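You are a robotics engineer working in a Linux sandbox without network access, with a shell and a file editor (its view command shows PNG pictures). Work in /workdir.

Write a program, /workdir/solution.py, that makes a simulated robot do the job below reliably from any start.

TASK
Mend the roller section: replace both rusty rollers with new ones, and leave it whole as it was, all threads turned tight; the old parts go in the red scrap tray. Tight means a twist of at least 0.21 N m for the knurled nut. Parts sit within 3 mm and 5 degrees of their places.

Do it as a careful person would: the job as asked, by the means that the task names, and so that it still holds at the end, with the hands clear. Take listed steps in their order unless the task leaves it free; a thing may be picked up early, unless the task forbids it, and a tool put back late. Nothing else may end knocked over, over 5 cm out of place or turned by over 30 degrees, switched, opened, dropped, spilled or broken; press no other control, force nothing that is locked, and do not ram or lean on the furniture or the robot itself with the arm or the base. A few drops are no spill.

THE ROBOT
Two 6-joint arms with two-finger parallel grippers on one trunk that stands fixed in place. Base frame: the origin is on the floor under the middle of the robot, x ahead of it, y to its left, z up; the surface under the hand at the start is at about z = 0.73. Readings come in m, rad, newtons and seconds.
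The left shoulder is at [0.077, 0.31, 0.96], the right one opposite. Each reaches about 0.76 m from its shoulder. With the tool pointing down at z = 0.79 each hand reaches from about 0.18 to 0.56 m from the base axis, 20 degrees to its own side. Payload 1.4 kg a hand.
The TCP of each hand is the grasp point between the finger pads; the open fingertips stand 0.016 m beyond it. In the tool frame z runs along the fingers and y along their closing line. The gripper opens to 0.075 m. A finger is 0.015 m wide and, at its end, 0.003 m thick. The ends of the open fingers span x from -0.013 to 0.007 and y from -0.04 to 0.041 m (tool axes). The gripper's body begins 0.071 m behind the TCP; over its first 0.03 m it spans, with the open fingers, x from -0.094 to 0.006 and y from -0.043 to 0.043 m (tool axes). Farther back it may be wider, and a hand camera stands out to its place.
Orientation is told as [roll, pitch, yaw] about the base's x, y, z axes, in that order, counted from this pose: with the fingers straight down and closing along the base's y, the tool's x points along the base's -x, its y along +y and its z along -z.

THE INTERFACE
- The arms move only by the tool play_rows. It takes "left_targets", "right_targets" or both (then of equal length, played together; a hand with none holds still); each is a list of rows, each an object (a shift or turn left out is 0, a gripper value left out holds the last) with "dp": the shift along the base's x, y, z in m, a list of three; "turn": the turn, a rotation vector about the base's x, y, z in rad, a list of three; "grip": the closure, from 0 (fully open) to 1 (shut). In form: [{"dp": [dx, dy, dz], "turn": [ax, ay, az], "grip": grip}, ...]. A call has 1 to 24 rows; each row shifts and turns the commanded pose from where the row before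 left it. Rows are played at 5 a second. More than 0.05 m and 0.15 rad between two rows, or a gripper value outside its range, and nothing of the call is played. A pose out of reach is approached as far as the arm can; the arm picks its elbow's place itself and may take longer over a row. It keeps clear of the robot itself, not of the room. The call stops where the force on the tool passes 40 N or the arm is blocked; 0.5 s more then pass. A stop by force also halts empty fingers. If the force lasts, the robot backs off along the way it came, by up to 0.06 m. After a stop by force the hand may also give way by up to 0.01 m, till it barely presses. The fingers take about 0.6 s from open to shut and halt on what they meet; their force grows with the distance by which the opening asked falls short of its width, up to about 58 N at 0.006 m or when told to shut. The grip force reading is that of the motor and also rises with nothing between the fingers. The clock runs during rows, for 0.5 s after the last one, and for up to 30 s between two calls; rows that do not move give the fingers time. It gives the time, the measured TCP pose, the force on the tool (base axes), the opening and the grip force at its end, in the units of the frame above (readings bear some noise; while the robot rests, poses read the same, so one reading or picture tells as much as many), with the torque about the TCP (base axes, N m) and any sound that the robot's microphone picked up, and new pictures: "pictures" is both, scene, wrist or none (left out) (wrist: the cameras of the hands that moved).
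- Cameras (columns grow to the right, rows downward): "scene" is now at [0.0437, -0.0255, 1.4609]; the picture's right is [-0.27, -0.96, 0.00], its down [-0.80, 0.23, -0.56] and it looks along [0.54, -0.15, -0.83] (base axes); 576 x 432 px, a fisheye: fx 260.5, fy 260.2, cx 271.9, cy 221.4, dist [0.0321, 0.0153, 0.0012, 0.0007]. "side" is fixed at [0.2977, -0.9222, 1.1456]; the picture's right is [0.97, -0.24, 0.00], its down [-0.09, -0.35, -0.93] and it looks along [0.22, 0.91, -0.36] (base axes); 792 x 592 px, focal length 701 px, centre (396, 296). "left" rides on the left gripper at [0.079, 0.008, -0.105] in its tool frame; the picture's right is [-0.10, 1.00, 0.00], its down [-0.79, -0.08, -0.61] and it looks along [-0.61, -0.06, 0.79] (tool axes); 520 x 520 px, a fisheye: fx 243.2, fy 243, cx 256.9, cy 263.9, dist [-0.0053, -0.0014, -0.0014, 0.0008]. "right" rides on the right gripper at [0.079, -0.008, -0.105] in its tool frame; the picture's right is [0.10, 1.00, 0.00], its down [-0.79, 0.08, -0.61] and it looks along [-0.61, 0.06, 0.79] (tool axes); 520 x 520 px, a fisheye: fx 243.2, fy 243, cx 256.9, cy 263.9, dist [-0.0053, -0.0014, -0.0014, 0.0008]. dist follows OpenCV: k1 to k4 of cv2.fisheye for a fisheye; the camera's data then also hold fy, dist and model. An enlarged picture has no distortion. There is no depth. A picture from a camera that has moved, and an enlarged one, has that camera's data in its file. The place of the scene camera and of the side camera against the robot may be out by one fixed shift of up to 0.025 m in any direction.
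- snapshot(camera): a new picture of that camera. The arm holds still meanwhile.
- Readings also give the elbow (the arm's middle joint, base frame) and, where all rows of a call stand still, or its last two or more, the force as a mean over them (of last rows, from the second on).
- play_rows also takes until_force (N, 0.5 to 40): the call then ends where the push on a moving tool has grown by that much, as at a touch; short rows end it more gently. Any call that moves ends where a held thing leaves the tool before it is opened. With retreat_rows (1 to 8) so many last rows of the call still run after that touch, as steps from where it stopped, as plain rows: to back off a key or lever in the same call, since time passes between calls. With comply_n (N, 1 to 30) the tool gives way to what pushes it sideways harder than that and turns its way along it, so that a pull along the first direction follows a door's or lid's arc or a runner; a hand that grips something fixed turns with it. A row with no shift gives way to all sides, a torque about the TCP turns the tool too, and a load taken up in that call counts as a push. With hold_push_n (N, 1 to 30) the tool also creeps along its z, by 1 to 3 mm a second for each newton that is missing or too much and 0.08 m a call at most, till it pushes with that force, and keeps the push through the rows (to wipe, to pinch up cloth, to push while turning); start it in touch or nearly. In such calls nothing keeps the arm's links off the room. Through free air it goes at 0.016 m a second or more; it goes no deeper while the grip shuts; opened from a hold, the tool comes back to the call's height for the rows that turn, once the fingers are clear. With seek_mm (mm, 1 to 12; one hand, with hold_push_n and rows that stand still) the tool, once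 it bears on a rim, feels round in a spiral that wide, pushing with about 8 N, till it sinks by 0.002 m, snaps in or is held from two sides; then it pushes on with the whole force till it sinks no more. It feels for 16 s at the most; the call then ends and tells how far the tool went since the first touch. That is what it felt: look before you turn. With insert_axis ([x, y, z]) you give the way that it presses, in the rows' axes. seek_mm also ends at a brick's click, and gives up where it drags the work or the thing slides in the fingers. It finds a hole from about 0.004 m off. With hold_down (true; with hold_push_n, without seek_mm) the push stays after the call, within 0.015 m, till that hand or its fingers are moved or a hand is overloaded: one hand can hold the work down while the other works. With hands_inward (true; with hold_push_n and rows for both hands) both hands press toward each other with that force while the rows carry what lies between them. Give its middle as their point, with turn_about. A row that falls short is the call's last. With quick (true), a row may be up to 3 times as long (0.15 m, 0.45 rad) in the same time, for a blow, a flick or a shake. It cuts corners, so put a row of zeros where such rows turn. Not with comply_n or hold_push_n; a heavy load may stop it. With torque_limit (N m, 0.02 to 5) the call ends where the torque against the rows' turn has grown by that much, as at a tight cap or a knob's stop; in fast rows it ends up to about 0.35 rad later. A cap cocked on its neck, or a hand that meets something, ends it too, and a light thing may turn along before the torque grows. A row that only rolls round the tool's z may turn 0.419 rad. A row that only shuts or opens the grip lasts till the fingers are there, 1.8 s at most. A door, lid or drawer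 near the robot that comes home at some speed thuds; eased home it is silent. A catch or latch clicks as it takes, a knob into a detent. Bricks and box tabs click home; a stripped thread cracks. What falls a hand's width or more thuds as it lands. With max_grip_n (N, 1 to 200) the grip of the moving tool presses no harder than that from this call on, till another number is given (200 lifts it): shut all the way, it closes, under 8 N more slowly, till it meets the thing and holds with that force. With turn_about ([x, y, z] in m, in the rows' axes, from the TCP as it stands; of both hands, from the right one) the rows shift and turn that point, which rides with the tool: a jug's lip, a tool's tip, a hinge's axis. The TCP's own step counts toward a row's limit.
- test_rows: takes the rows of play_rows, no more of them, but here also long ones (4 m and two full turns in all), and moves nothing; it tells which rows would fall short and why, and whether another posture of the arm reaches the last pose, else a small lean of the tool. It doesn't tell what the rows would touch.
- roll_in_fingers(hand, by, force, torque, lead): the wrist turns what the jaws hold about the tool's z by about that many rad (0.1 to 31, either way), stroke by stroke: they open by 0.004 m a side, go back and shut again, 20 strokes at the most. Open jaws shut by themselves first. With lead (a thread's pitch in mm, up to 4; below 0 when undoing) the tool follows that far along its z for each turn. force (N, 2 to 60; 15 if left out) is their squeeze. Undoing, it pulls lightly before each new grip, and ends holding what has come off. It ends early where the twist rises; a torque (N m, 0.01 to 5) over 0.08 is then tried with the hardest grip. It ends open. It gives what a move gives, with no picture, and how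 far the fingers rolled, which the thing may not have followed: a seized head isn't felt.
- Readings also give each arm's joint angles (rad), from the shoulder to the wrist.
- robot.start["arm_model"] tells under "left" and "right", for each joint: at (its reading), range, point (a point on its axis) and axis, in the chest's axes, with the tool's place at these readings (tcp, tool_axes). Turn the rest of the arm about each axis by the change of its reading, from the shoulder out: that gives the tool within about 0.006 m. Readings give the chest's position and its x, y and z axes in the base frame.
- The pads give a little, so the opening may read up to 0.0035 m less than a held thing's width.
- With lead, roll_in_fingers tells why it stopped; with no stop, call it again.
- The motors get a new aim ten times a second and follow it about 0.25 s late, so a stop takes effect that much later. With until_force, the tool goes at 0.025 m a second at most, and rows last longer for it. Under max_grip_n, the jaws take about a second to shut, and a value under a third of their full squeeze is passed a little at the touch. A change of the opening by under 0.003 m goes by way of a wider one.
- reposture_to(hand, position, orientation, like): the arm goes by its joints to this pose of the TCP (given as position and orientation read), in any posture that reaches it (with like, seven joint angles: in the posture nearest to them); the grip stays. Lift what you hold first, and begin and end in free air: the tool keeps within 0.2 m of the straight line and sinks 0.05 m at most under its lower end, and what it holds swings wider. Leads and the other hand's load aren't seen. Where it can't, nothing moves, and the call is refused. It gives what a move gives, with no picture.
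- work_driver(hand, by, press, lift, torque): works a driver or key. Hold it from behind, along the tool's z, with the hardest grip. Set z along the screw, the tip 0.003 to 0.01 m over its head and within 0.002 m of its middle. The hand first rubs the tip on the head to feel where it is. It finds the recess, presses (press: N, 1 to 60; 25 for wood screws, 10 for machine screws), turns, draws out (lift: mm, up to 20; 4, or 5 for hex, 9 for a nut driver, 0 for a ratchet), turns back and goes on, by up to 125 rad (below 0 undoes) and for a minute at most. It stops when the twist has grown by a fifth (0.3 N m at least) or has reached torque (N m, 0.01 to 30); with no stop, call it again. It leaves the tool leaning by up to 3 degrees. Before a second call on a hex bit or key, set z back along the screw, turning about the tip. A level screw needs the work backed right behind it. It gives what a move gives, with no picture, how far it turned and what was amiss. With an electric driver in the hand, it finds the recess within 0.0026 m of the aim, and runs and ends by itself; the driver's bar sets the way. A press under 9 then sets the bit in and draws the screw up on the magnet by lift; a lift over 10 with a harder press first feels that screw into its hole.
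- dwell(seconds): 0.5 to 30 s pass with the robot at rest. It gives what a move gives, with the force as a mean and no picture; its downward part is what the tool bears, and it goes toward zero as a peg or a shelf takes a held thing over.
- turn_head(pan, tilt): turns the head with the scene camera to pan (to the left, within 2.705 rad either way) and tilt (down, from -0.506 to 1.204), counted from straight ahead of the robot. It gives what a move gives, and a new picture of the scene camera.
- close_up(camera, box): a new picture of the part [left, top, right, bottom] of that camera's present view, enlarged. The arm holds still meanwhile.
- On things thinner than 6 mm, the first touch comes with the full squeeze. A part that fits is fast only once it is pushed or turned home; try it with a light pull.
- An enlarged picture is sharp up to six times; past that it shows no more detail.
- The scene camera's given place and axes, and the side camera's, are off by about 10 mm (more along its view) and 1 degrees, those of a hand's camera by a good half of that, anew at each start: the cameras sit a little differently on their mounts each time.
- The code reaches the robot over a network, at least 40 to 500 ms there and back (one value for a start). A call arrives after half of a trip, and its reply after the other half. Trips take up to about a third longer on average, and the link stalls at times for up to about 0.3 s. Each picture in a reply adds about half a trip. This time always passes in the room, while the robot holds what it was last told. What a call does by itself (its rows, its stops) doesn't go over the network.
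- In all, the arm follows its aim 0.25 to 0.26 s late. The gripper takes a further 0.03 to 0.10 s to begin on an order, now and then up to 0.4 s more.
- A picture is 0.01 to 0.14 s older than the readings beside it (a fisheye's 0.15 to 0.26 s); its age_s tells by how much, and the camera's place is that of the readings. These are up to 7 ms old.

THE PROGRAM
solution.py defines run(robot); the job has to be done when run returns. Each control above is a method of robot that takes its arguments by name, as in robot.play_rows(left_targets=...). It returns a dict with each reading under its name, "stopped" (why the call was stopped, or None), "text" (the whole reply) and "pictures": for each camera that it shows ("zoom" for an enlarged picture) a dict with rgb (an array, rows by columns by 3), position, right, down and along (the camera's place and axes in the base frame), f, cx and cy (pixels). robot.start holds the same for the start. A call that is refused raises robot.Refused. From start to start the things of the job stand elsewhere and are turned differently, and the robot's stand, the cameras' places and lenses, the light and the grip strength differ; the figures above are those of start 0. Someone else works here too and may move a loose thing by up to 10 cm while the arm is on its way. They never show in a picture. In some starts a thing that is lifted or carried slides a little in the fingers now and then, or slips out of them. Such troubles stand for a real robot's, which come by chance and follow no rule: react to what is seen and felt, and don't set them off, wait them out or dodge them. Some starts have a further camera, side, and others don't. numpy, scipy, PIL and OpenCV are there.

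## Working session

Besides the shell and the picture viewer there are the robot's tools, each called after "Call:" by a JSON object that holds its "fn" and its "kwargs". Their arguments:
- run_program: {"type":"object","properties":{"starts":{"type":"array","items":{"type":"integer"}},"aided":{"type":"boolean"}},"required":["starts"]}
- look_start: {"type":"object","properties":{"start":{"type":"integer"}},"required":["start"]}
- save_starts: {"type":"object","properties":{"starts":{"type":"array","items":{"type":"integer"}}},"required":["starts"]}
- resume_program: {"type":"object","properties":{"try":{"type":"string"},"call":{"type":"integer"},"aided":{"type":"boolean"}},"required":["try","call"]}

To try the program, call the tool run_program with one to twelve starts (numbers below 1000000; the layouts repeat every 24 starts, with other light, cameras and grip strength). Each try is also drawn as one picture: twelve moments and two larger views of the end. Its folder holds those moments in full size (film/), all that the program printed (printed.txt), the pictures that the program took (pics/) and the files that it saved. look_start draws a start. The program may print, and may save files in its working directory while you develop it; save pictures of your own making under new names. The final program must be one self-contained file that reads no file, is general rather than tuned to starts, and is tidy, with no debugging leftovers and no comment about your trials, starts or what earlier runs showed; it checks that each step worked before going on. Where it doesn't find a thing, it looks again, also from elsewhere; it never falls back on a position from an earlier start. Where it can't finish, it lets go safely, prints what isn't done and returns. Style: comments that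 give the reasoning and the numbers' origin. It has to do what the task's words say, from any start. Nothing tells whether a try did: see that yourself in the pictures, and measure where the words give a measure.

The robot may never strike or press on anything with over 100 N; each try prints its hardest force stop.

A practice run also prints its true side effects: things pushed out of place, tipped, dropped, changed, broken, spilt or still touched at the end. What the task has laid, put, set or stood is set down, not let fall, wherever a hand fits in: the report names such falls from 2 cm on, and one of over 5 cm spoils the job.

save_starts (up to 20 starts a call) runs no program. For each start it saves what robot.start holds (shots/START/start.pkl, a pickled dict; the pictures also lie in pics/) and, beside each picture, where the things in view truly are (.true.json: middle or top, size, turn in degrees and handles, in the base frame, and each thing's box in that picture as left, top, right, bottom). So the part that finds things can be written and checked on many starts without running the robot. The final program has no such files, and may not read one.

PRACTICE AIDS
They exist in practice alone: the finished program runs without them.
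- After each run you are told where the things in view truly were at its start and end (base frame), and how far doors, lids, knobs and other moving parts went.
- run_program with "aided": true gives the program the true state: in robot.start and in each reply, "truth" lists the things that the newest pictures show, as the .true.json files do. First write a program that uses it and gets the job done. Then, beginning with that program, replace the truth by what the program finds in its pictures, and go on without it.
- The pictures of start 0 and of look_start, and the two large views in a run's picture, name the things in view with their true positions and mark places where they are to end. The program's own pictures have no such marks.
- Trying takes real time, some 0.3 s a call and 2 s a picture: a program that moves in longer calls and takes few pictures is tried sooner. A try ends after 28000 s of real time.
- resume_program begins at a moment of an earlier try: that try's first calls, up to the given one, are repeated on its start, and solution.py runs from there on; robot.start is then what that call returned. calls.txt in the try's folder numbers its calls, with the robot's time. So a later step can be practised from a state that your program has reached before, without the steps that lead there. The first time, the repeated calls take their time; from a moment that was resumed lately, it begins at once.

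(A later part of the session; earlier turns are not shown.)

```bash
cd /workdir; cat src/p30_kin.py src/p40_arm.py
```

```text
class Chain:
    """The joints of one arm, from robot.start["arm_model"]: one about the vertical, three that pitch in the
    arm's plane, and two that cross in the wrist."""

    def __init__(self, model, chest):
        self.used = [i for i, (low, high) in enumerate(model["range"]) if high > low]
        self.at, self.range, points, axes = (np.array(model[k], float)[self.used]
                                             for k in ("at", "range", "point", "axis"))
        self.points, self.axes = apply(chest, points), unit(axes) @ chest[:3, :3].T
        self.cross = np.array([np.cross(np.eye(3), a) for a in self.axes])
        self.tool = chest @ pose(model["tcp"], Rotation.from_matrix(np.transpose(model["tool_axes"])).as_matrix())
        self.upright, J, points = self.forward(np.zeros(6))
        self.upright_axes = J[3:].T
        wrist = points[4] + J[3:, 4] * ((points[5] - points[4]) @ J[3:, 4])
        self.wrist = apply(inv(self.upright), wrist)
        # In the arm's plane a point is a complex number, up + 1j * out, so that pitching multiplies it.
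        self.base = points[0]
        self.links = np.diff([(p - self.base) @ (1j, 0, 1) for p in (self.base, *points[1:4], wrist)])
        self.straight = np.angle(self.links[1] / self.links[2])
        # The elbow's end is where it is nearly straight; the other joints stay a little inside their ranges.
        self.limits = self.range.T + np.array([[0.01], [-0.01]])
        self.limits[0, 2] = self.straight + 0.15

    def forward(self, q):
        """The tool's pose, its twist for each joint, and a point on each joint's axis."""
        angle = (q - self.at)[:, None, None]
        turns = np.eye(3) + np.sin(angle) * self.cross + (1 - np.cos(angle)) * (self.cross @ self.cross)
        R, t = np.eye(3), np.zeros(3)
        points, axes = np.empty((6, 3)), np.empty((6, 3))
        for i in range(6):
            points[i], axes[i] = R @ self.points[i] + t, R @ self.axes[i]
            R = R @ turns[i]
            t = points[i] - R @ self.points[i]
        T = pose(t, R) @ self.tool
        return T, np.vstack([np.cross(axes, T[:3, 3] - points).T, axes.T]), points

    def backward(self, poses):
        """The angles, with the elbow up, for many poses; one that is too far gives a straight elbow."""
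        wrist = poses[:, :3, :3] @ self.wrist + poses[:, :3, 3] - self.base
        swing = np.arctan2(wrist[:, 1], wrist[:, 0])
        R = rot(-swing[:, None] * Z) @ poses[:, :3, :3]
        pitch = np.arctan2(R[:, 0, 2], R[:, 2, 2]) % (2 * np.pi)
        q5 = np.arccos(np.clip(R[:, :, 2] @ self.upright[:3, 2], -1, 1))
        rest = rot(-q5[:, None] * self.upright_axes[4]) @ rot(-pitch[:, None] * Y) @ R @ self.upright[:3, :3].T
        start, upper, lower, last = self.links
        span = wrist[:, 2] + 1j * np.hypot(wrist[:, 0], wrist[:, 1]) - start - last * np.exp(1j * pitch)
        cos = (np.abs(span) ** 2 - abs(upper) ** 2 - abs(lower) ** 2) / (2 * abs(upper) * abs(lower))
        q3 = self.straight + np.arccos(np.clip(cos, -1, 1))
        q2 = np.angle(span / (upper + lower * np.exp(1j * q3)))
        return np.column_stack([swing * self.upright_axes[0, 2], q2, q3, pitch - q2 - q3, q5,
                                rotvec(rest) @ self.upright_axes[5]])

    def room(self, q):
        """How far (rad) each joint is from its nearer end."""
        return np.minimum(q - self.limits[0], self.limits[1] - q)


class Calibration:
    """Where a hand and its camera truly are, given the motors' angles: a Kalman filter over the joints' offsets,
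    their sag under gravity and their slack, the camera's seat on its mount, the arm's place against the work,
    and a small rest that holds only near the last posture seen."""

    OFFSET, SAG, SLACK, MOUNT, BASE, REST = (slice(6 * i, 6 * i + 6) for i in range(6))
    REST_SIZE = np.r_[[0.0004] * 3, [0.0015] * 3]

    def __init__(self, chain, mount):
        self.chain, self.mount = chain, mount
        self.x = np.zeros(36)
        self.x[self.SLACK] = (0.0025, 0.0005, 0.0005, 0.001, 0.002, 0.0015)
        # Doubts in m and rad, sized so that the hand may be some millimetres and degrees off, as it is said to be.
        self.P = np.diag(np.r_[0.02, 0.02, 0.02, 0.03, 0.03, 0.03,
                               0, 0.002, 0.002, 0.008, 0.008, 0,
                               0.001, 0.0005, 0.0005, 0.001, 0.001, 0.001,
                               0.007, 0.005, 0.007, 0.006, 0.006, 0.008,
                               0.013, 0.013, 0.002, 0.003, 0.003, 0.013, self.REST_SIZE] ** 2)
        self.seen_at = chain.at
        self.load = 0.0

    def gravity(self, q):
        """Rough joint torques (N m) from the weights of the links and the load; only their run matters."""
        T, J, points = self.chain.forward(q)
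        places = np.array([points[0], points[1:3].mean(0), points[2:4].mean(0), points[4], points[5],
                           apply(T, (-0.044, 0, -0.1))])
        weights = np.array([0, 14, 10, 4.5, 4, 7])[:, None]
        moment = np.cumsum((weights * places)[::-1], 0)[::-1] - np.cumsum(weights[::-1], 0)[::-1] * points
        return (np.cross(moment, -Z) * J[3:].T).sum(1) - self.load * J[2]

    def fading(self, q):
        return np.exp(-np.linalg.norm(q - self.seen_at) / 0.8)

    def joint_error(self, q, side):
        return self.x[self.OFFSET] + self.x[self.SAG] * self.gravity(q) - self.x[self.SLACK] * side

    def base(self):
        return moved(np.eye(4), self.x[self.BASE], self.chain.base)

    def tool(self, q, side=0):
        """`side` tells for each joint which way (-1 to 1) its motor has taken up the slack."""
        T = self.base() @ self.chain.forward(q + self.joint_error(q, side))[0]
        return moved(T, self.x[self.REST] * self.fading(q))

    def postures(self, poses):
        """Motor angles for many true poses at once, good to some mrad."""
        return self.chain.backward(inv(self.base()) @ poses) - self.joint_error(self.seen_at, 0)

    def angles(self, T):
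        """The motor angles, with the slack centred, that put the tool at the true pose T."""
        asked = T
        for _ in range(2):
            asked = T @ inv(self.tool(self.postures(asked[None])[0])) @ asked
        return self.postures(asked[None])[0]

    def camera_seat(self):
        return moved(self.mount, self.x[self.MOUNT])

    def slopes(self, q, side):
        """How the camera's twist about its own centre depends on the filter's state."""
        T = self.tool(q, side)
        eye = apply(T, self.camera_seat()[:3, 3])

        def carried(pivot):
            A = np.eye(6)
            A[:3, 3:] = np.cross(np.eye(3), eye - pivot).T
            return A

        J = carried(T[:3, 3]) @ self.chain.forward(q)[1]
        return np.hstack([J, J * self.gravity(q), -J * side, np.kron(np.eye(2), T[:3, :3]),
                          carried(self.chain.base), carried(T[:3, 3])])

    def arrive(self, q):
        keep = np.ones(36)
        keep[self.REST] = self.fading(q)
        self.x, self.P = self.x * keep, self.P * np.outer(keep, keep)
        self.P[self.REST, self.REST] += np.diag(self.REST_SIZE ** 2) * (1.05 - keep[-1] ** 2)
        self.seen_at = q

    def doubt(self, q, side):
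        H = self.slopes(q, side)
        return H @ self.P @ H.T

    def update(self, H, error, noise):
        gain = self.P @ H.T @ np.linalg.inv(H @ self.P @ H.T + noise)
        self.x = self.x + gain @ error
        self.P = self.P - gain @ H @ self.P
        self.P = (self.P + self.P.T) / 2


class Setback(Exception):
    """A step went wrong in a way that a new try may mend."""


def miss(A, B, span):
    """How far apart two poses put points that lie up to `span` from their origin."""
    twist = between(A, B)
    return np.hypot(np.linalg.norm(twist[:3]), span * np.linalg.norm(twist[3:]))


class Arm:
    """One arm, moved in true poses. Each joint follows its aim only once that leads by a dead band, and its link
    follows the motor only once the slack is taken up; both are added to the aim in the direction of travel."""

    # For each joint: a step too small to count as travel (rad), how much later than the big joints it follows (s),
    # and its stiffness (N m per rad), taken from the lag under a known load.
    STILL = np.array([0.001, 0.002, 0.002, 0.003, 0.003, 0.003])
    LATE = np.array([0, 0, 0, 0.12, 0.12, 0.12])
    STIFFNESS = np.array([80, 80, 80, 10, 10, 10])

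    def __init__(self, robot, name):
        self.robot, self.name = robot, name
        start = robot.start
        self.chain = Chain(start["arm_model"][name], pose(start["chest position"], np.transpose(start["chest axes"])))
        self.q, self.side = self.chain.at, np.zeros(6)
        self.read(start)
        self.held, self.grasp = None, None
        self.cal = Calibration(self.chain, inv(self.chain.forward(self.q)[0]) @ View(start["pictures"][name]).T)
        self.aim, self.aim_known = self.q, True
        # Dead bands in rad, toward smaller and toward larger angles; they are refined as the arm moves.
        self.lead = np.array([-1, 1])[:, None] * np.array([0.0055, 0.02, 0.012, 0.014, 0.014, 0.015])

    def read(self, reply):
        self.reply = reply
        axes = Rotation.from_euler("xyz", reply[self.name + "_orientation"]).as_matrix() @ DOWN
        self.note(pose(reply[self.name + "_position"], axes), np.array(reply[self.name + "_joint angles"])[self.chain.used])
        self.width = reply[self.name + "_grip_width"]

    def note(self, T, angles):
        """Takes in a reading. The pose has more digits than the angles, so it is used to refine them."""
        near, J, _ = self.chain.forward(angles)
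        JW = J.T * np.array([1, 1, 1, 0.04, 0.04, 0.04])
        q = angles + np.linalg.solve(JW @ J + 0.001 * np.eye(6), JW @ between(near, T))
        self.side = np.clip(self.side + (q - self.q) / 0.003, -1, 1)
        self.q = q

    @property
    def tool(self):
        return self.cal.tool(self.q, self.side)

    def body(self):
        return Body(hand_solids(self.width), self.tool)

    def carry(self, thing):
        """From now on this thing, or none, moves with the hand."""
        self.held = thing
        self.grasp = None if thing is None else inv(self.tool) @ thing.T
        self.cal.load = 0.0 if thing is None else thing.kind.grip.weight

    def play(self, aims, widths=None, quick=False, **options):
        """Sends joint aims, one for each row, as steps of the tool's pose."""
        rows, T = [], self.chain.forward(self.aim)[0]
        longest = np.array([0.049, 0.148]) * (3 if quick else 1)
        for i, aim in enumerate(aims):
            T, before = self.chain.forward(aim)[0], T
            step = between(before, T).reshape(2, 3)
            parts = 1 + int((np.linalg.norm(step, axis=1) / longest).max())
            row = {"dp": (step[0] / parts).tolist(), "turn": (step[1] / parts).tolist()}
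            rows += [row if widths is None else {**row, "grip": float(1 - widths[i] / FULL_OPENING)}] * parts
        self.aim = aims[-1]
        for first in range(0, len(rows), 24):
            self.read(self.robot.play_rows(**{self.name + "_targets": rows[first:first + 24]}, quick=quick, **options))
            if self.held:
                self.held.T = self.tool @ self.grasp
            if self.reply["stopped"] or any("out of reach" in key for key in self.reply):
                # The rows were cut short somewhere; the next move in free air shows where the aim was left.
                self.aim, self.aim_known = self.q, False
                raise Setback(self.reply["stopped"] or f"the {self.name} arm fell short")

    def rest(self):
        """Waits for steady readings; they swing for a moment when the hand strains against something fixed."""
        for _ in range(4):
            before = self.tool
            self.read(self.robot.dwell(seconds=0.5))
            if miss(before, self.tool, 0.03) < 0.001:
                break
        if self.held:
            self.held.T = self.tool @ self.grasp

    def sag(self, q, push=0.0):
        """What the aims need to bear the load, less a downward push (N) that the tool is to give."""
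        return (self.cal.load - push) * self.chain.forward(q)[1][2] / self.STIFFNESS

    def aims_along(self, postures, push=0.0):
        """Aims that drag the links through these postures, and the way (-1, 0 or 1) that each joint went last."""
        slack = np.abs(self.cal.x[Calibration.SLACK])
        middle, half = self.lead.mean(0), (self.lead[1] - self.lead[0]) / 2 + slack
        aims, way = [], np.zeros(6)
        mark = before = self.q - slack * self.side
        for q in postures:
            moving = np.abs(q - mark) > self.STILL
            way, mark = np.where(moving, np.sign(q - mark), way), np.where(moving, q, mark)
            aim = q + self.sag(q, push) + middle + way * half + self.LATE * (q - before) / 0.2
            aims.append(np.clip(aim, *self.chain.limits))
            before = q
        return aims, way

    def follow(self, postures, rest=3, width=None, free=True, push=0.0, **options):
        """Runs through postures, one for each row, and rests for some rows. In free air, how far the joints that
        moved to the last then trail their aims corrects their dead bands."""
        start = self.q
        aims, way = self.aims_along(postures + postures[-1:] * rest, push)
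        self.play(aims, None if width is None else [width] * len(aims), **options)
        if free and rest > 2:
            off = self.aim - self.q - self.sag(self.q) - np.where(way > 0, self.lead[1], self.lead[0])
            slid = (np.abs(postures[-1] - ([start] + postures)[-4:][0]) > 0.008) & (way != 0)
            if self.aim_known:
                self.lead[(way > 0).astype(int), np.arange(6)] += 0.7 * slid * np.clip(off, -0.012, 0.012)
            else:
                self.aim, self.aim_known = self.aim - off * slid, slid.all()

    def line(self, A, B, speed):
        """Postures on the straight way from pose A to pose B, one for each row of 0.2 s."""
        twist = between(A, B)
        count = 1 + int(max(np.linalg.norm(twist[:3]) / (0.2 * speed), np.linalg.norm(twist[3:]) / 0.1))
        return [self.cal.angles(moved(A, twist * (i + 1) / count)) for i in range(count)]

    def glide(self, T, speed, **options):
        self.follow(self.line(self.tool, T, speed), **options)

    def run_up(self, q):
        """A short way down to posture q on which every joint moves enough to slide evenly instead of jumping."""
        J = self.chain.forward(q)[1]
        back = np.linalg.solve(J.T @ J + 1e-4 * np.eye(6), J.T @ np.r_[0, 0, 0.008, 0, 0, 0])
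        back[[0, 4, 5]] = 1e-6 * np.array([1, -np.sign(J[:3, 0] @ J[:3, 4]), 1])
        back = np.sign(back) * np.clip(np.abs(back), (0.009, 0.02, 0.02, 0.02, 0.02, 0.02), 0.05)
        return [q + share * back for share in (1, 1, 1, 2 / 3, 1 / 3, 0)]

    def settle(self, T, within, span, tries=3):
        """Comes down to T again and again until the tool is there."""
        for _ in range(tries):
            if miss(self.tool, T, span) < within:
                break
            self.follow(self.run_up(self.cal.angles(T)))

    def set_width(self, width, **options):
        """Moves the fingers while the aim is drawn back to where the arm is, so that nothing springs or presses."""
        self.follow([self.q - np.abs(self.cal.x[Calibration.SLACK]) * self.side], 2, width, free=False, **options)

    def look(self):
        """A picture from this hand, placed where the camera is believed to be."""
        view = View(self.robot.snapshot(camera=self.name)["pictures"][self.name])
        self.note(view.T @ inv(self.cal.mount), self.q)
        self.place(view)
        return view

    def place(self, view):
        view.T = self.tool @ self.cal.camera_seat()
        if self.held:
            self.held.T = self.tool @ self.grasp

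    def learn_mount(self, view):
        """The fingers show where the camera sits against them; False if they were not found."""
        view.T = self.cal.camera_seat()
        tips = np.array([0, 0, 0.005])
        motion, share, _ = fit(view, [Body(hand_solids(self.width), np.eye(4))], [], view.T[:3, 3], spread(0.006, 0.3))
        if share > 0.6:
            H = np.zeros((3, 36))
            H[:, Calibration.MOUNT] = np.hstack([np.eye(3), np.cross(np.eye(3), tips - view.T[:3, 3]).T])
            self.cal.update(H, apply(inv(motion), tips) - tips, np.diag([0.0005, 0.0003, 0.0005]) ** 2)
        self.place(view)
        return share > 0.6

    def learn_pose(self, view, exact, rough, others):
        """Corrects the calibration by the edges of bodies whose places are known; False if they were not found.
        The `rough` ones, which have some play, only help to find the `exact` ones."""
        cal, eye = self.cal, view.T[:3, 3]
        cal.arrive(self.q)
        loose = 4 * cal.doubt(self.q, self.side) + spread(0.0015, 0.4) ** 2
        root, others = np.linalg.cholesky(loose), [self.body(), *others]
        first = fit(view, exact + rough, others, eye, root)[0]
        motion, share, information = fit(view, exact, rough + others, eye, root, between(view.T, first @ view.T))
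        if share < 0.45:
            return False
        noise = np.linalg.inv(information + np.linalg.inv(loose)) + spread(0.0001, 0.03) ** 2
        cal.update(cal.slopes(self.q, self.side), between(view.T, inv(motion) @ view.T), noise)
        self.place(view)
        return True
```

```bash
cd /workdir; cat src/p50_plan.py src/p55_nut.py
```

```text
# The empty hand comes and goes along its own axis over this length, from where its camera sees the thing well.
BACK = pose((0, 0, -0.05))


def raised(T, height):
    return pose(height * Z) @ T


def reach_cost(arm, *ways):
    """How near the joints come to their ends in any of these like arrays of tool poses; infinite if too near."""
    room = np.min([arm.chain.room(arm.cal.postures(way.reshape(-1, 4, 4))) for way in ways], 0)
    # The margin leaves room for the dead bands and for a change of the calibration.
    return np.where(room.min(1) > 0.05, 3 * np.exp(-room / 0.15).sum(1), np.inf).reshape(ways[0].shape[:-2])


def crowding(width, obstacles, *ways):
    """How near the hand comes to the obstacles in any of these like arrays of tool poses."""
    gap = np.min([clearance(way.reshape(-1, 4, 4), hand_balls(width), obstacles) for way in ways], 0)
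    return np.where(gap > 0.001, (0.003 / np.maximum(gap, 0.001)) ** 2, np.inf).reshape(ways[0].shape[:-2])


def strain(arm, poses, grip, obstacles, cost=0.0, batch=900):
    """Adds to `cost` how awkward each tool pose is, with the ways into it and out of it. In each row of poses the
    most promising are tried against the obstacles, a batch at a time, only until one of them is clear."""
    slant = np.arccos(np.clip(-poses[..., 2, 2], -1, 1))
    cost = cost + slant ** 2 + reach_cost(arm, poses, raised(poses, grip.lift), poses @ BACK)
    rank = np.argsort(np.argsort(cost, -1), -1) // batch
    total = np.full(cost.shape, np.inf)
    for turn in range(8):
        tried = np.isfinite(cost) & (rank == turn) & np.isinf(total.min(-1, keepdims=True))
        some = poses[tried]
        total[tried] = cost[tried] + crowding(grip.opening, obstacles, some, raised(some, grip.lift), some @ BACK)
    return total


def best_holds(arm, grip, here, costs, there, obstacles):
    """For each pose `there`, the cost of the best hold that serves it and one of the poses `here`, which have
    their own `costs`, and the tool's pose at the latter."""
    here, costs = variants(grip, here, costs)
    poses = here @ grip.holds[:, None]
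    travel = 0.1 * np.abs(arm.cal.postures(poses.reshape(-1, 4, 4)) - arm.q).sum(1).reshape(poses.shape[:2])
    cost = strain(arm, poses, grip, obstacles, grip.costs[:, None] + costs + travel, 14)
    poses, cost = poses[np.arange(len(poses)), cost.argmin(1)], cost.min(1)
    kept = np.argsort(cost)[:max(8, 100000 // (len(there) * len(grip.alike)))]
    far = (there[:, None, None] @ grip.alike[:, None] @ grip.holds[kept]).reshape(len(there), -1, 4, 4)
    total = strain(arm, far, grip, obstacles, np.tile(cost[kept], len(grip.alike)), max(4, 1500 // len(there)))
    return total.min(1), poses[kept[total.argmin(1) % len(kept)]]


def variants(grip, poses, costs):
    """All the poses that come to the same as these, with their costs."""
    return (poses[:, None] @ grip.alike).reshape(-1, 4, 4), np.repeat(costs, len(grip.alike))


def misfit(part):
    """How far a part is from its home, as a share of the 3 mm and 5 degrees allowed."""
    axis = 2 if part.kind is NUT else 0
    angle = np.arcsin(min(1, np.linalg.norm(np.cross(part.T[:3, axis], part.home[:3, axis]))))
    return max(np.linalg.norm(part.T[:3, 3] - part.home[:3, 3]) / 0.003, np.degrees(angle) / 5)


def apart(T, thing):
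    """How far a thing's middle or its ends are from where the pose T would put them, either way round."""
    skew = np.linalg.norm(np.cross(T[:3, 0], thing.T[:3, 0])) * (thing.kind is not NUT)
    return np.linalg.norm(T[:3, 3] - thing.T[:3, 3]) + skew * thing.high[0]


def spots(thing, mat, obstacles, step, turn):
    """Poses in which a thing can lie on the free mat, `step` m and `turn` degrees apart, with a cost for each."""
    grip = thing.kind.grip
    every = max(1, round(step / mat.cell))
    places = mat.points[::every, ::every][mat.space[::every, ::every] > 0.02] + thing.kind.rest * Z
    turns = np.radians(np.arange(-90, 90, turn)) if grip.span > 0.05 else [0.0]
    poses = np.concatenate([np.tile(turned(Z * (heading(thing.T[:3, 0]) + a)), (len(places), 1, 1)) for a in turns])
    poses[:, :3, 3] = np.tile(places, (len(turns), 1))
    centres = poses[:, None, :3, 3] + poses[:, None, :3, 0] * grip.balls[:, :1]
    room = (mat.room(centres) - grip.balls[:, 3]).min(1)
    poses, room = poses[room > 0.01], room[room > 0.01]
    room = np.minimum(room, clearance(poses, grip.balls, [b for b in obstacles if b is not ROOM], 0.06))
    poses, room = poses[room > 0.01], room[room > 0.01]
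    return poses, (0.025 / room) ** 2


def tray_places(arms, tray, obstacles, first):
    """Poses for a roller on the tray's floor. For the `first`, the cost is that of the best place it leaves."""
    grip = ROLLER_GRIP
    poses = np.array([tray.T @ pose((x, y, 0.0235), rot(Z * yaw)) for x in (-0.013, 0, 0.013)
                      for y in np.linspace(-0.04, 0.04, 7) for yaw in (-0.15, 0, 0.15)])
    poses = poses[clearance(raised(poses, 0.004), grip.balls, obstacles) > 0.003]
    costs = 0.01 / clearance(raised(poses, 0.015), grip.balls, obstacles)
    if first:
        tools = (poses[:, None, None] @ grip.alike[:, None] @ grip.holds).reshape(len(poses), -1, 4, 4)
        cost = np.min([strain(arm, tools, grip, obstacles, np.tile(grip.costs, len(grip.alike)), 25) for arm in arms], 0)
        place, _ = able = np.nonzero(np.isfinite(cost))
        for i, T in enumerate(poses):
            there = [Thing(OLD_ROLLER, T)]
            apart = (clearance(poses, grip.balls, there) > 0.008)[place]
            left = cost[able][apart] + crowding(grip.opening + 0.004, there, tools[able][apart])
            costs[i] += min(left.min(initial=np.inf), 30)
    return poses, costs - costs.min(initial=np.inf)


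def turning(arm, centre, obstacles):
    """The best way for this arm to turn a nut on its stud: a merit, the hold, and the run of headings (rad)."""
    headings = heading(centre - arm.chain.base) + np.radians(np.arange(-150, 151, 5))
    nuts = np.array([pose(centre, rot(Z * a)) for a in headings])
    best = -np.inf, None, None
    for grasp, cost in zip(NUT_GRIP.holds, NUT_GRIP.costs):
        ways = nuts @ grasp, raised(nuts @ grasp, 0.024)
        awkward = reach_cost(arm, *ways) + crowding(NUT_GRIP.opening, obstacles, *ways)
        for first, last in np.flatnonzero(np.diff(np.r_[0, awkward < 3.5, 0])).reshape(-1, 2):
            merit = min(last - first - 1, 36) / 8 - cost - 2 * np.median(awkward[first:last])
            if last - first > 8 and merit > best[0]:
                best = merit, grasp, (headings[first], headings[last - 1])
    return best


def vantage(arm, point, swing, obstacles):
    """A tool pose from which the hand's camera looks at a point, turned by `swing` against the line from the
    shoulder; the nearest that is easy to reach."""
    toward = heading(point - arm.chain.base)
    poses, costs = [], []
    for back in np.arange(0, 0.5, 0.04):
        for height in (0.15, 0.19, 0.23):
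            for lean in (0.0, 0.35):
                for share in (1.0, 0.5):
                    place = point * (1, 1, 0) - back * rot(Z * toward) @ X + (TABLE_Z + height) * Z
                    poses.append(pose(place, tool_axes(toward + share * swing, lean)))
                    # The camera looks 37 degrees ahead of the fingers; the best view lies just beyond them.
                    seen = unit(apply(inv(poses[-1] @ arm.cal.mount), point))
                    costs.append(6 * back + 8 * height + 2 * (1 - share) + 3 * np.sum((seen[:2] - (0, -0.1)) ** 2))
    poses = np.array(poses)
    cost = costs + reach_cost(arm, poses) + 100 * crowding(FULL_OPENING, obstacles, poses)
    return poses[cost.argmin()] if np.isfinite(cost.min()) else None


def lifted(arm, q, rise):
    """A posture with the tool higher up; an outstretched arm can only rise if it also draws back."""
    T = arm.cal.tool(q)
    out = (T[:3, 3] - arm.chain.base) * (1, 1, 0)
    T[:3, 3] += rise * Z - unit(out) * np.clip(np.linalg.norm(out) - 0.38, 0, rise)
    return np.clip(arm.cal.postures(T[None])[0], *(arm.chain.limits + [[0.06], [-0.06]]))


def route(arm, goal, width, obstacles):
    """Postures, one for each row, that take the arm and its load to a posture: straight by its joints if that
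    keeps clear of the obstacles, else over them."""
    balls = hand_balls(width)
    if arm.held:
        load = arm.held.kind.grip.balls
        balls = np.vstack([balls, np.column_stack([apply(arm.grasp, load[:, :3]), load[:, 3]])])

    # Someone may have put a loose thing anywhere on the table, so ways stay above the tallest of them.
    obstacles = obstacles and [*obstacles, Body(ROOM.solids[:1], pose(0.03 * Z))]
    best = -np.inf, None
    for rise in (0, 0.025, 0.05, 0.08, 0.12, 0.17):
        corners = [arm.q, lifted(arm, arm.q, rise), lifted(arm, goal, rise), goal] if rise else [arm.q, goal]
        postures = []
        for a, b in zip(corners, corners[1:]):
            # These steps keep the tool under about 0.2 m and 0.6 rad a second.
            count = 1 + int(np.max(np.abs(b - a) / (0.07, 0.07, 0.09, 0.11, 0.11, 0.12)))
            postures += [a + (b - a) * (i + 1) / count for i in range(count)]
        poses = np.array([arm.tool] + [arm.cal.tool(q) for q in postures])
        gaps = clearance(poses, balls, obstacles)
        ends = [0.7 * gaps[i] + 0.3 * np.linalg.norm(poses[:, :3, 3] - poses[i, :3, 3], axis=1) for i in (0, -1)]
        spare = np.min((gaps - np.minimum(np.minimum(*ends), 0.022))[1:-1], initial=1)
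        if spare > best[0]:
            best = spare, postures
        if spare >= 0:
            break
    return best[1]


# The studs are M8 with the standard pitch; a nut is free once it has risen by 7.5 mm.
THREAD_PITCH = 0.00125
THREAD_TURNS = 6
# The twist grows by about 0.9 N m for each radian past the seat. The joints' friction adds up to 0.15 N m to its
# reading, so this reading leaves a good margin over the 0.21 N m asked for.
TIGHT_READING = 0.45


class Wrench:
    """Turns a nut about its stud, stroke by stroke, within a window of headings."""

    def __init__(self, arm, nut, grasp, window):
        self.arm, self.nut, self.grasp = arm, nut, grasp
        self.first, self.last = window
        self.middle = np.mean(window)
        self.turns = 0.0
        self.gauge()

    def gauge(self):
        """Takes the number of turns that the nut is off its seat from its height."""
        self.turns = np.clip((self.nut.T[2, 3] - self.nut.home[2, 3]) / THREAD_PITCH, 0, THREAD_TURNS)

    def nut_at(self, angle, turns):
        return pose(self.nut.home[:3, 3] + np.clip(turns, 0, THREAD_TURNS) * THREAD_PITCH * Z, rot(Z * angle))

    @property
    def angle(self):
        return self.middle + wrap(heading((self.arm.tool @ inv(self.grasp))[:3, 0]) - self.middle)

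    def arc(self, end, pitched, step, sink=0.0):
        """Postures from here to a heading, which follow the thread if `pitched`. A leaning hand swings the whole
        arm, so it takes smaller steps."""
        start = self.angle
        step /= 1 + 2 * np.arccos(-self.grasp[2, 2])
        poses = np.array([self.nut_at(a, self.turns + pitched * (a - start) / (2 * np.pi)) @ self.grasp
                          for a in np.linspace(start, end, 2 + int(abs(end - start) / step))])
        poses[1:, 2, 3] -= sink
        return [self.arm.cal.angles(T) for T in poses]

    def swing(self, end):
        """Opens the fingers and takes them around the knob to a heading."""
        postures = self.arc(end, False, 0.36)
        self.arm.follow(postures[:1] * 2 + postures, 1, NUT_GRIP.opening, free=False, quick=True)

    def stroke(self, end, step=0.36, sink=0.0, **options):
        """Grips the knob and turns it to a heading; False if the twist ended that early."""
        start, postures = self.angle, self.arc(end, True, step, sink)
        wait = 3 if self.arm.width > NUT_GRIP.size + 0.003 else 0
        try:
            self.arm.follow(postures[:1] * wait + postures[1:], 2, 0.0, free=False, quick=True, **options)
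        except Setback:
            if "torque" not in (self.arm.reply["stopped"] or ""):
                raise
        finally:
            self.turns += (self.angle - start) / (2 * np.pi)
            self.nut.T = self.nut_at(0, self.turns)
        if not NUT_GRIP.fits(self.arm.width):
            raise Setback("the fingers lost the nut")
        return not self.arm.reply["stopped"]

    def comes_off(self):
        """A light pull: the soft arm gives 5 to 20 N if the nut stays. If it comes, the hand now carries it."""
        arm = self.arm
        arm.rest()
        before = arm.tool
        arm.glide(raised(before, 0.022), 0.04, free=False)
        arm.rest()
        if arm.tool[2, 3] - before[2, 3] < 0.01:
            arm.glide(before, 0.02, free=False, rest=1)
            return False
        self.nut.T, self.nut.seated = arm.tool @ inv(self.grasp), False
        arm.carry(self.nut)
        return True

    def undo(self):
        """Unscrews the nut. Near the thread's end the fingers open only after a pull has shown that it holds."""
        while self.turns < 2 * THREAD_TURNS:
            self.swing(self.first)
            self.stroke(self.last)
            if self.turns > THREAD_TURNS - 0.5 and self.comes_off():
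                return
        raise Setback("the nut does not come off")

    def catch(self):
        """Turns a nut that rests on its stud, pressing a little, until the thread holds it."""
        self.turns = THREAD_TURNS
        while self.stroke(self.first, sink=0.004, torque_limit=0.3) and self.turns > THREAD_TURNS - 1.4:
            self.swing(self.last)
        if self.comes_off():
            raise Setback("the nut did not catch the thread")

    def do_up(self):
        """Runs the nut down, slowly near its seat since a stop takes effect late, and tightens it in small steps."""
        while self.turns > -THREAD_TURNS / 2:
            self.swing(self.last)
            if not self.stroke(self.first, 0.36 if self.turns > 1.3 else 0.18, torque_limit=0.2):
                self.swing(self.last)
                for _ in range(7):
                    self.stroke(self.angle - 0.12)
                    self.arm.rest()
                    if self.arm.reply[self.arm.name + "_torque"][2] > TIGHT_READING:
                        return
        raise Setback("the nut does not get tight")
```

```bash
cd /workdir; cat src/p58_bench.py
```

```text
class GiveUp(Exception):
    """A step can't be done."""


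class Bench:
    """What is known of the things on the table, and the looking that keeps it true."""

    # The square of the table that the arms can reach.
    MIDDLE, HALF = np.array([0.45, 0.08]), 0.7

    def __init__(self, robot):
        self.robot = robot
        self.arms = [Arm(robot, name) for name in ("right", "left")]
        self.out = list(self.arms)
        self.fixtures, self.things, self.spares, self.reserved = [ROOM], [], [], {}
        self.frame, self.mat = None, None
        self.scene_fix = np.eye(4)
        self.setbacks = 0

    def bodies(self, *without):
        return [b for b in self.fixtures + [t for t in self.things if not t.lost] if b not in without]

    def all_of(self, kind):
        return [t for t in self.things if t.kind is kind]

    def varied(self, choices):
        """The choices in an order that changes with each setback, so that a new try looks from elsewhere."""
        return np.roll(choices, -self.setbacks)

    def travel(self, arm, q, width=None):
        arm.follow(route(arm, q, max(arm.width, width or 0), self.bodies(arm.held)), width=width)

    def stow(self, arm):
        """Swings an arm out to its own side, where it is clear of the other one and of the scene camera's view."""
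        if arm in self.out:
            yaw = np.sign(arm.chain.base[1]) * np.radians(75)
            place = arm.chain.base + rot(Z * yaw) @ (0.33, 0, 0.08)
            self.travel(arm, arm.cal.angles(pose(place, tool_axes(yaw, 0.26))))
            self.out.remove(arm)

    def go(self, arm, T, width=None):
        """Takes a tool to a pose over the table; only one arm is there at a time."""
        for other in self.arms:
            if other is not arm:
                self.stow(other)
        self.out = [arm]
        self.travel(arm, arm.cal.angles(T), width)

    def enlarged(self, whole, points):
        pixels = whole.project(points)
        corners = np.clip([pixels.min(0), pixels.max(0)], 0, np.array(whole.rgb.shape[1::-1]) - 1).astype(int)
        view = View(self.robot.close_up(camera="scene", box=corners.ravel().tolist())["pictures"]["zoom"])
        view.T = self.scene_fix @ view.T
        return view

    def scene(self):
        """The whole table from the head, and enlarged views of its right, middle and left."""
        for arm in self.arms:
            self.stow(arm)
        whole = View(self.robot.turn_head(pan=float(self.varied((0.1, -0.1, 0.3))[0]), tilt=1.0)["pictures"]["scene"])
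        whole.T = self.scene_fix @ whole.T
        return [whole] + [self.enlarged(whole, [(x, y, TABLE_Z) for x in (0.15, 0.45, 0.8) for y in ys])
                          for ys in ((-0.65, -0.15), (-0.25, 0.3), (0.2, 0.8))]

    def find_section(self, views):
        """Finds the section by its yellow bars. That it stands level on the table also corrects the scene camera."""
        score, F = TopView(views, TABLE_Z + 0.06, self.MIDDLE, self.HALF).matches(FRAME_PATTERN, HALF_TURN, 1)[0]
        F[2, 3] = TABLE_Z
        if F[:2, 0] @ F[:2, 3] < 0:
            F = F @ turned(Z * np.pi)
        view = self.enlarged(views[0], apply(F, [(u, v, 0.03) for u in (-0.16, 0.16) for v in (-0.22, 0.22)]))
        fixed = [Body(frame_solids(), F)] + [Thing(BAR, F @ seat, True) for seat in BAR_SEATS]
        motion, share, _ = fit(view, fixed, [], F[:3, 3], spread((0.012, 0.012, 0.015), (1, 1, 2)))
        F = motion @ F
        rust = [colour_share(view, Thing(OLD_ROLLER, F @ seat), []) for seat in ROLLER_SEATS]
        if score < 0.35 or share < 0.4 or sorted(rust)[2] < 0.3:
            raise Setback("the roller section was not found")
        parts = [Thing(OLD_ROLLER if r >= sorted(rust)[2] else NEW_ROLLER, F @ seat, True)
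                 for r, seat in zip(rust, ROLLER_SEATS)]
        parts += [Thing(kind, F @ seat, True) for kind, seats in ((BAR, BAR_SEATS), (NUT, NUT_SEATS)) for seat in seats]
        frame = Body(frame_solids(), F)
        motion = fit(view, [frame, *parts], [], F[:3, 3], spread(0.005, 1), np.zeros(6))[0]
        F = motion @ F
        level = moved(np.eye(4), np.r_[0, 0, 0, np.cross(F[:3, 2], Z)], view.T[:3, 3])
        level = raised(level, TABLE_Z - apply(level, F[:3, 3])[2])
        for body in (frame, *parts):
            body.home = body.T = level @ motion @ body.T
        for each in views:
            each.T = level @ each.T
        self.scene_fix, self.frame = level @ self.scene_fix, frame
        self.fixtures, self.things = [ROOM, frame], parts

    def survey(self):
        views = self.scene()
        self.find_section(views)
        self.mat = Mat(views, self.MIDDLE, self.HALF)
        # The leaflet stands behind the section and faces the robot; it is only an obstacle.
        top = TopView(views, TABLE_Z, apply(self.frame.T, (0.18, 0, 0)), 0.4, self.bodies(ROOM))
        score, T = top.matches(LEAFLET_PATTERN, heading(self.frame.T[:3, 0]) + np.radians(np.arange(-24, 25, 3)), 1)[0]
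        if score > 0.3:
            self.fixtures.append(Body(leaflet_solids(), T))
        loose = [Thing(kind, self.frame.T, lost=True) for kind in (TRAY, CRADLE, NEW_ROLLER, NEW_ROLLER)]
        self.things += loose
        self.spares = loose[2:]
        # Spares and their cradle may cover each other, so what was missed gets a second look.
        for thing in 2 * loose:
            if thing.lost:
                self.spot(thing, views, self.MIDDLE, self.HALF)
        self.mat.survey(self.bodies(ROOM))

    def others(self, thing):
        """What may hide a thing in a picture."""
        return self.bodies(thing, ROOM) + [arm.body() for arm in self.out]

    def empty_seats(self, thing):
        """The places in the section that such a thing fits and that no other one fills."""
        seats = {NUT_GRIP: NUT_SEATS, BAR_GRIP: BAR_SEATS, ROLLER_GRIP: ROLLER_SEATS}.get(thing.kind.grip, [])
        taken = [t.T[:3, 3] for t in self.things if t.kind.grip is thing.kind.grip and t is not thing and not t.lost]
        return [T for T in (self.frame.T @ seat for seat in seats)
                if all(np.linalg.norm(place - T[:3, 3]) > 0.02 for place in taken)]

    def spot(self, thing, views, centre, half):
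        """Hunts for a thing in these views; True if it was found. What it may lie in or on hides nothing."""
        beneath = [t for t in self.things if t.kind.bed and t is not thing and not t.lost]
        known = [body for body in self.others(thing) if body not in beneath]
        T = hunt(views, thing.kind, known, beneath, centre, half, self.mat)
        if T is not None:
            thing.T, thing.lost = T, False
        return T is not None

    def spot_seated(self, thing, view):
        """Whether the view shows a part in one of its seats; a nut may stand higher on its stud."""
        for seat in self.empty_seats(thing):
            T, share = refine(view, Thing(thing.kind, raised(seat, 0.003 * (thing.kind is NUT))), self.others(thing),
                              ON_STUD if thing.kind is NUT else None)
            if share > 0.6 and np.linalg.norm(T[:2, 3] - seat[:2, 3]) < 0.004 and T[2, 3] - seat[2, 3] < 0.011:
                thing.T, thing.lost, thing.seated = T, False, thing.kind is NUT
                return True
        return False

    def look(self, arm, mount=False):
        """A picture from a hand. The frame, where it shows, corrects the arm's calibration."""
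        view = arm.look()
        if mount and not arm.learn_mount(view):
            raise Setback("the fingers were not seen")
        seated = [t for t in self.things if t.seated]
        exact = [self.frame] + [t for t in seated if t.kind is BAR]
        rough = [t for t in seated if t not in exact]
        view.placed = arm.learn_pose(view, exact, rough, self.bodies(ROOM, *exact, *rough))
        return view

    def look_at(self, point, swing, arm=None, mount=False):
        arm = arm or self.nearest_arm(point)
        T = vantage(arm, point, swing, self.bodies())
        if T is None:
            raise Setback("there is no place to look from")
        self.go(arm, T, FULL_OPENING)
        return self.look(arm, mount)

    def calibrate(self, arm):
        """Views of the section from three sides tell the arm's errors apart, and may show what it hid before."""
        arm.cal = Calibration(arm.chain, arm.cal.mount)
        for i, swing in enumerate(self.varied((0.0, 0.9, -0.9))):
            view = self.look_at(self.frame.T[:3, 3], swing, arm, i == 0)
            if not view.placed:
                raise Setback(f"the {arm.name} hand's camera did not find the section")
            for thing in self.things:
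                if thing.lost and thing.kind is not CRADLE and i > 0:
                    self.spot(thing, [view], self.frame.T[:3, 3], 0.35)

    def nearest_arm(self, point):
        return min(self.arms, key=lambda arm: np.linalg.norm(point - arm.chain.base))

    def locate(self, view, thing):
        """Brings a thing's place up to date from a hand's view; a loose one may have been moved by a hand's width."""
        T, share = refine(view, thing, self.others(thing), ON_STUD if thing.seated and thing.kind is NUT else None)
        if share < 0.65 and not thing.seated and self.spot(thing, [view], thing.T[:3, 3], 0.28):
            found, better = refine(view, thing, self.others(thing))
            T, share = (found if better else thing.T, 1.0) if better >= share else (T, share)
        if not share:
            thing.lost, thing.seated = True, False
            raise Setback(f"the {thing.kind.name} is not where it was")
        thing.T = T

    def changes(self, view, point, but):
        """Whether the view shows that one of the loose things around a point has been moved, which is noted."""
        changed = False
        for thing in self.things:
            before, others = thing.T, self.others(thing)
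            if thing is but or thing.seated or thing.lost or np.linalg.norm(before[:3, 3] - point) > 0.3:
                continue
            if len(showing(view, thing, others)) > 100:
                T, share = refine(view, thing, others)
                if share > 0.6:
                    thing.T = T
                elif colour_share(view, thing, others) < 0.85:
                    self.spot(thing, [view], before[:3, 3], 0.26)
                if apart(before, thing) > (0.02 if thing.kind is CRADLE else 0.008):
                    changed = True
                else:
                    thing.T = before
        return changed

    def search(self, thing):
        """Looks for a thing if it is lost: around its last place, from the head, then all over the mat."""
        def found_near(point, swing):
            view = self.look_at(point, swing)
            return self.spot_seated(thing, view) or self.spot(thing, [view], point, 0.35)

        if not thing.lost or any(found_near(thing.T[:3, 3], swing) for swing in self.varied((0.0, 0.8, -0.8))):
            return
        if self.spot(thing, self.scene(), self.MIDDLE, self.HALF):
            return
        places = [apply(self.frame.T, (u, v, 0)) for v in (-0.4, -0.15, 0.15, 0.4) for u in (-0.15, 0.1)]
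        if not any(found_near(place, 0.0) for place in places):
            raise GiveUp(f"a {thing.kind.name} could not be found")

    def check_grasp(self, arm):
        """Measures how the held thing sits in the fingers, and returns the view. The fingers keep it centred and
        square between them; it has slid only if a wider search fits clearly better than its last place does."""
        thing, view = arm.held, self.look(arm)
        tool, others = arm.tool, self.others(thing)
        skew = np.cross(thing.T[:3, 0], unit(np.cross(tool[:3, 1], np.cross(thing.T[:3, 0], tool[:3, 1]))))
        thing.T = moved(thing.T, np.r_[0, 0, 0, skew])
        thing.T = pose(-tool[:3, 1] * apply(inv(tool), thing.T[:3, 3])[1]) @ thing.T
        best = np.eye(4), 0.0
        for scale, first, margin in ((0.5, np.zeros(6), 0), (1, None, 0.06), (2.5, None, 0.12)):
            root = scale * spread(*thing.kind.grip.slide, tool) + spread(0.0006, 0.4, tool)
            root[:3] += np.cross(root[3:].T, thing.T[:3, 3] - tool[:3, 3]).T
            motion, share, _ = fit(view, [thing], others, thing.T[:3, 3], root, first)
            if share - margin > best[1]:
                best = motion, share - margin
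            if best[1] > 0.8:
                break
        if best[1] < 0.35:
            raise Setback(f"the {thing.kind.name} does not show in the fingers as it should")
        thing.T = best[0] @ thing.T
        arm.carry(thing)
        return view
```

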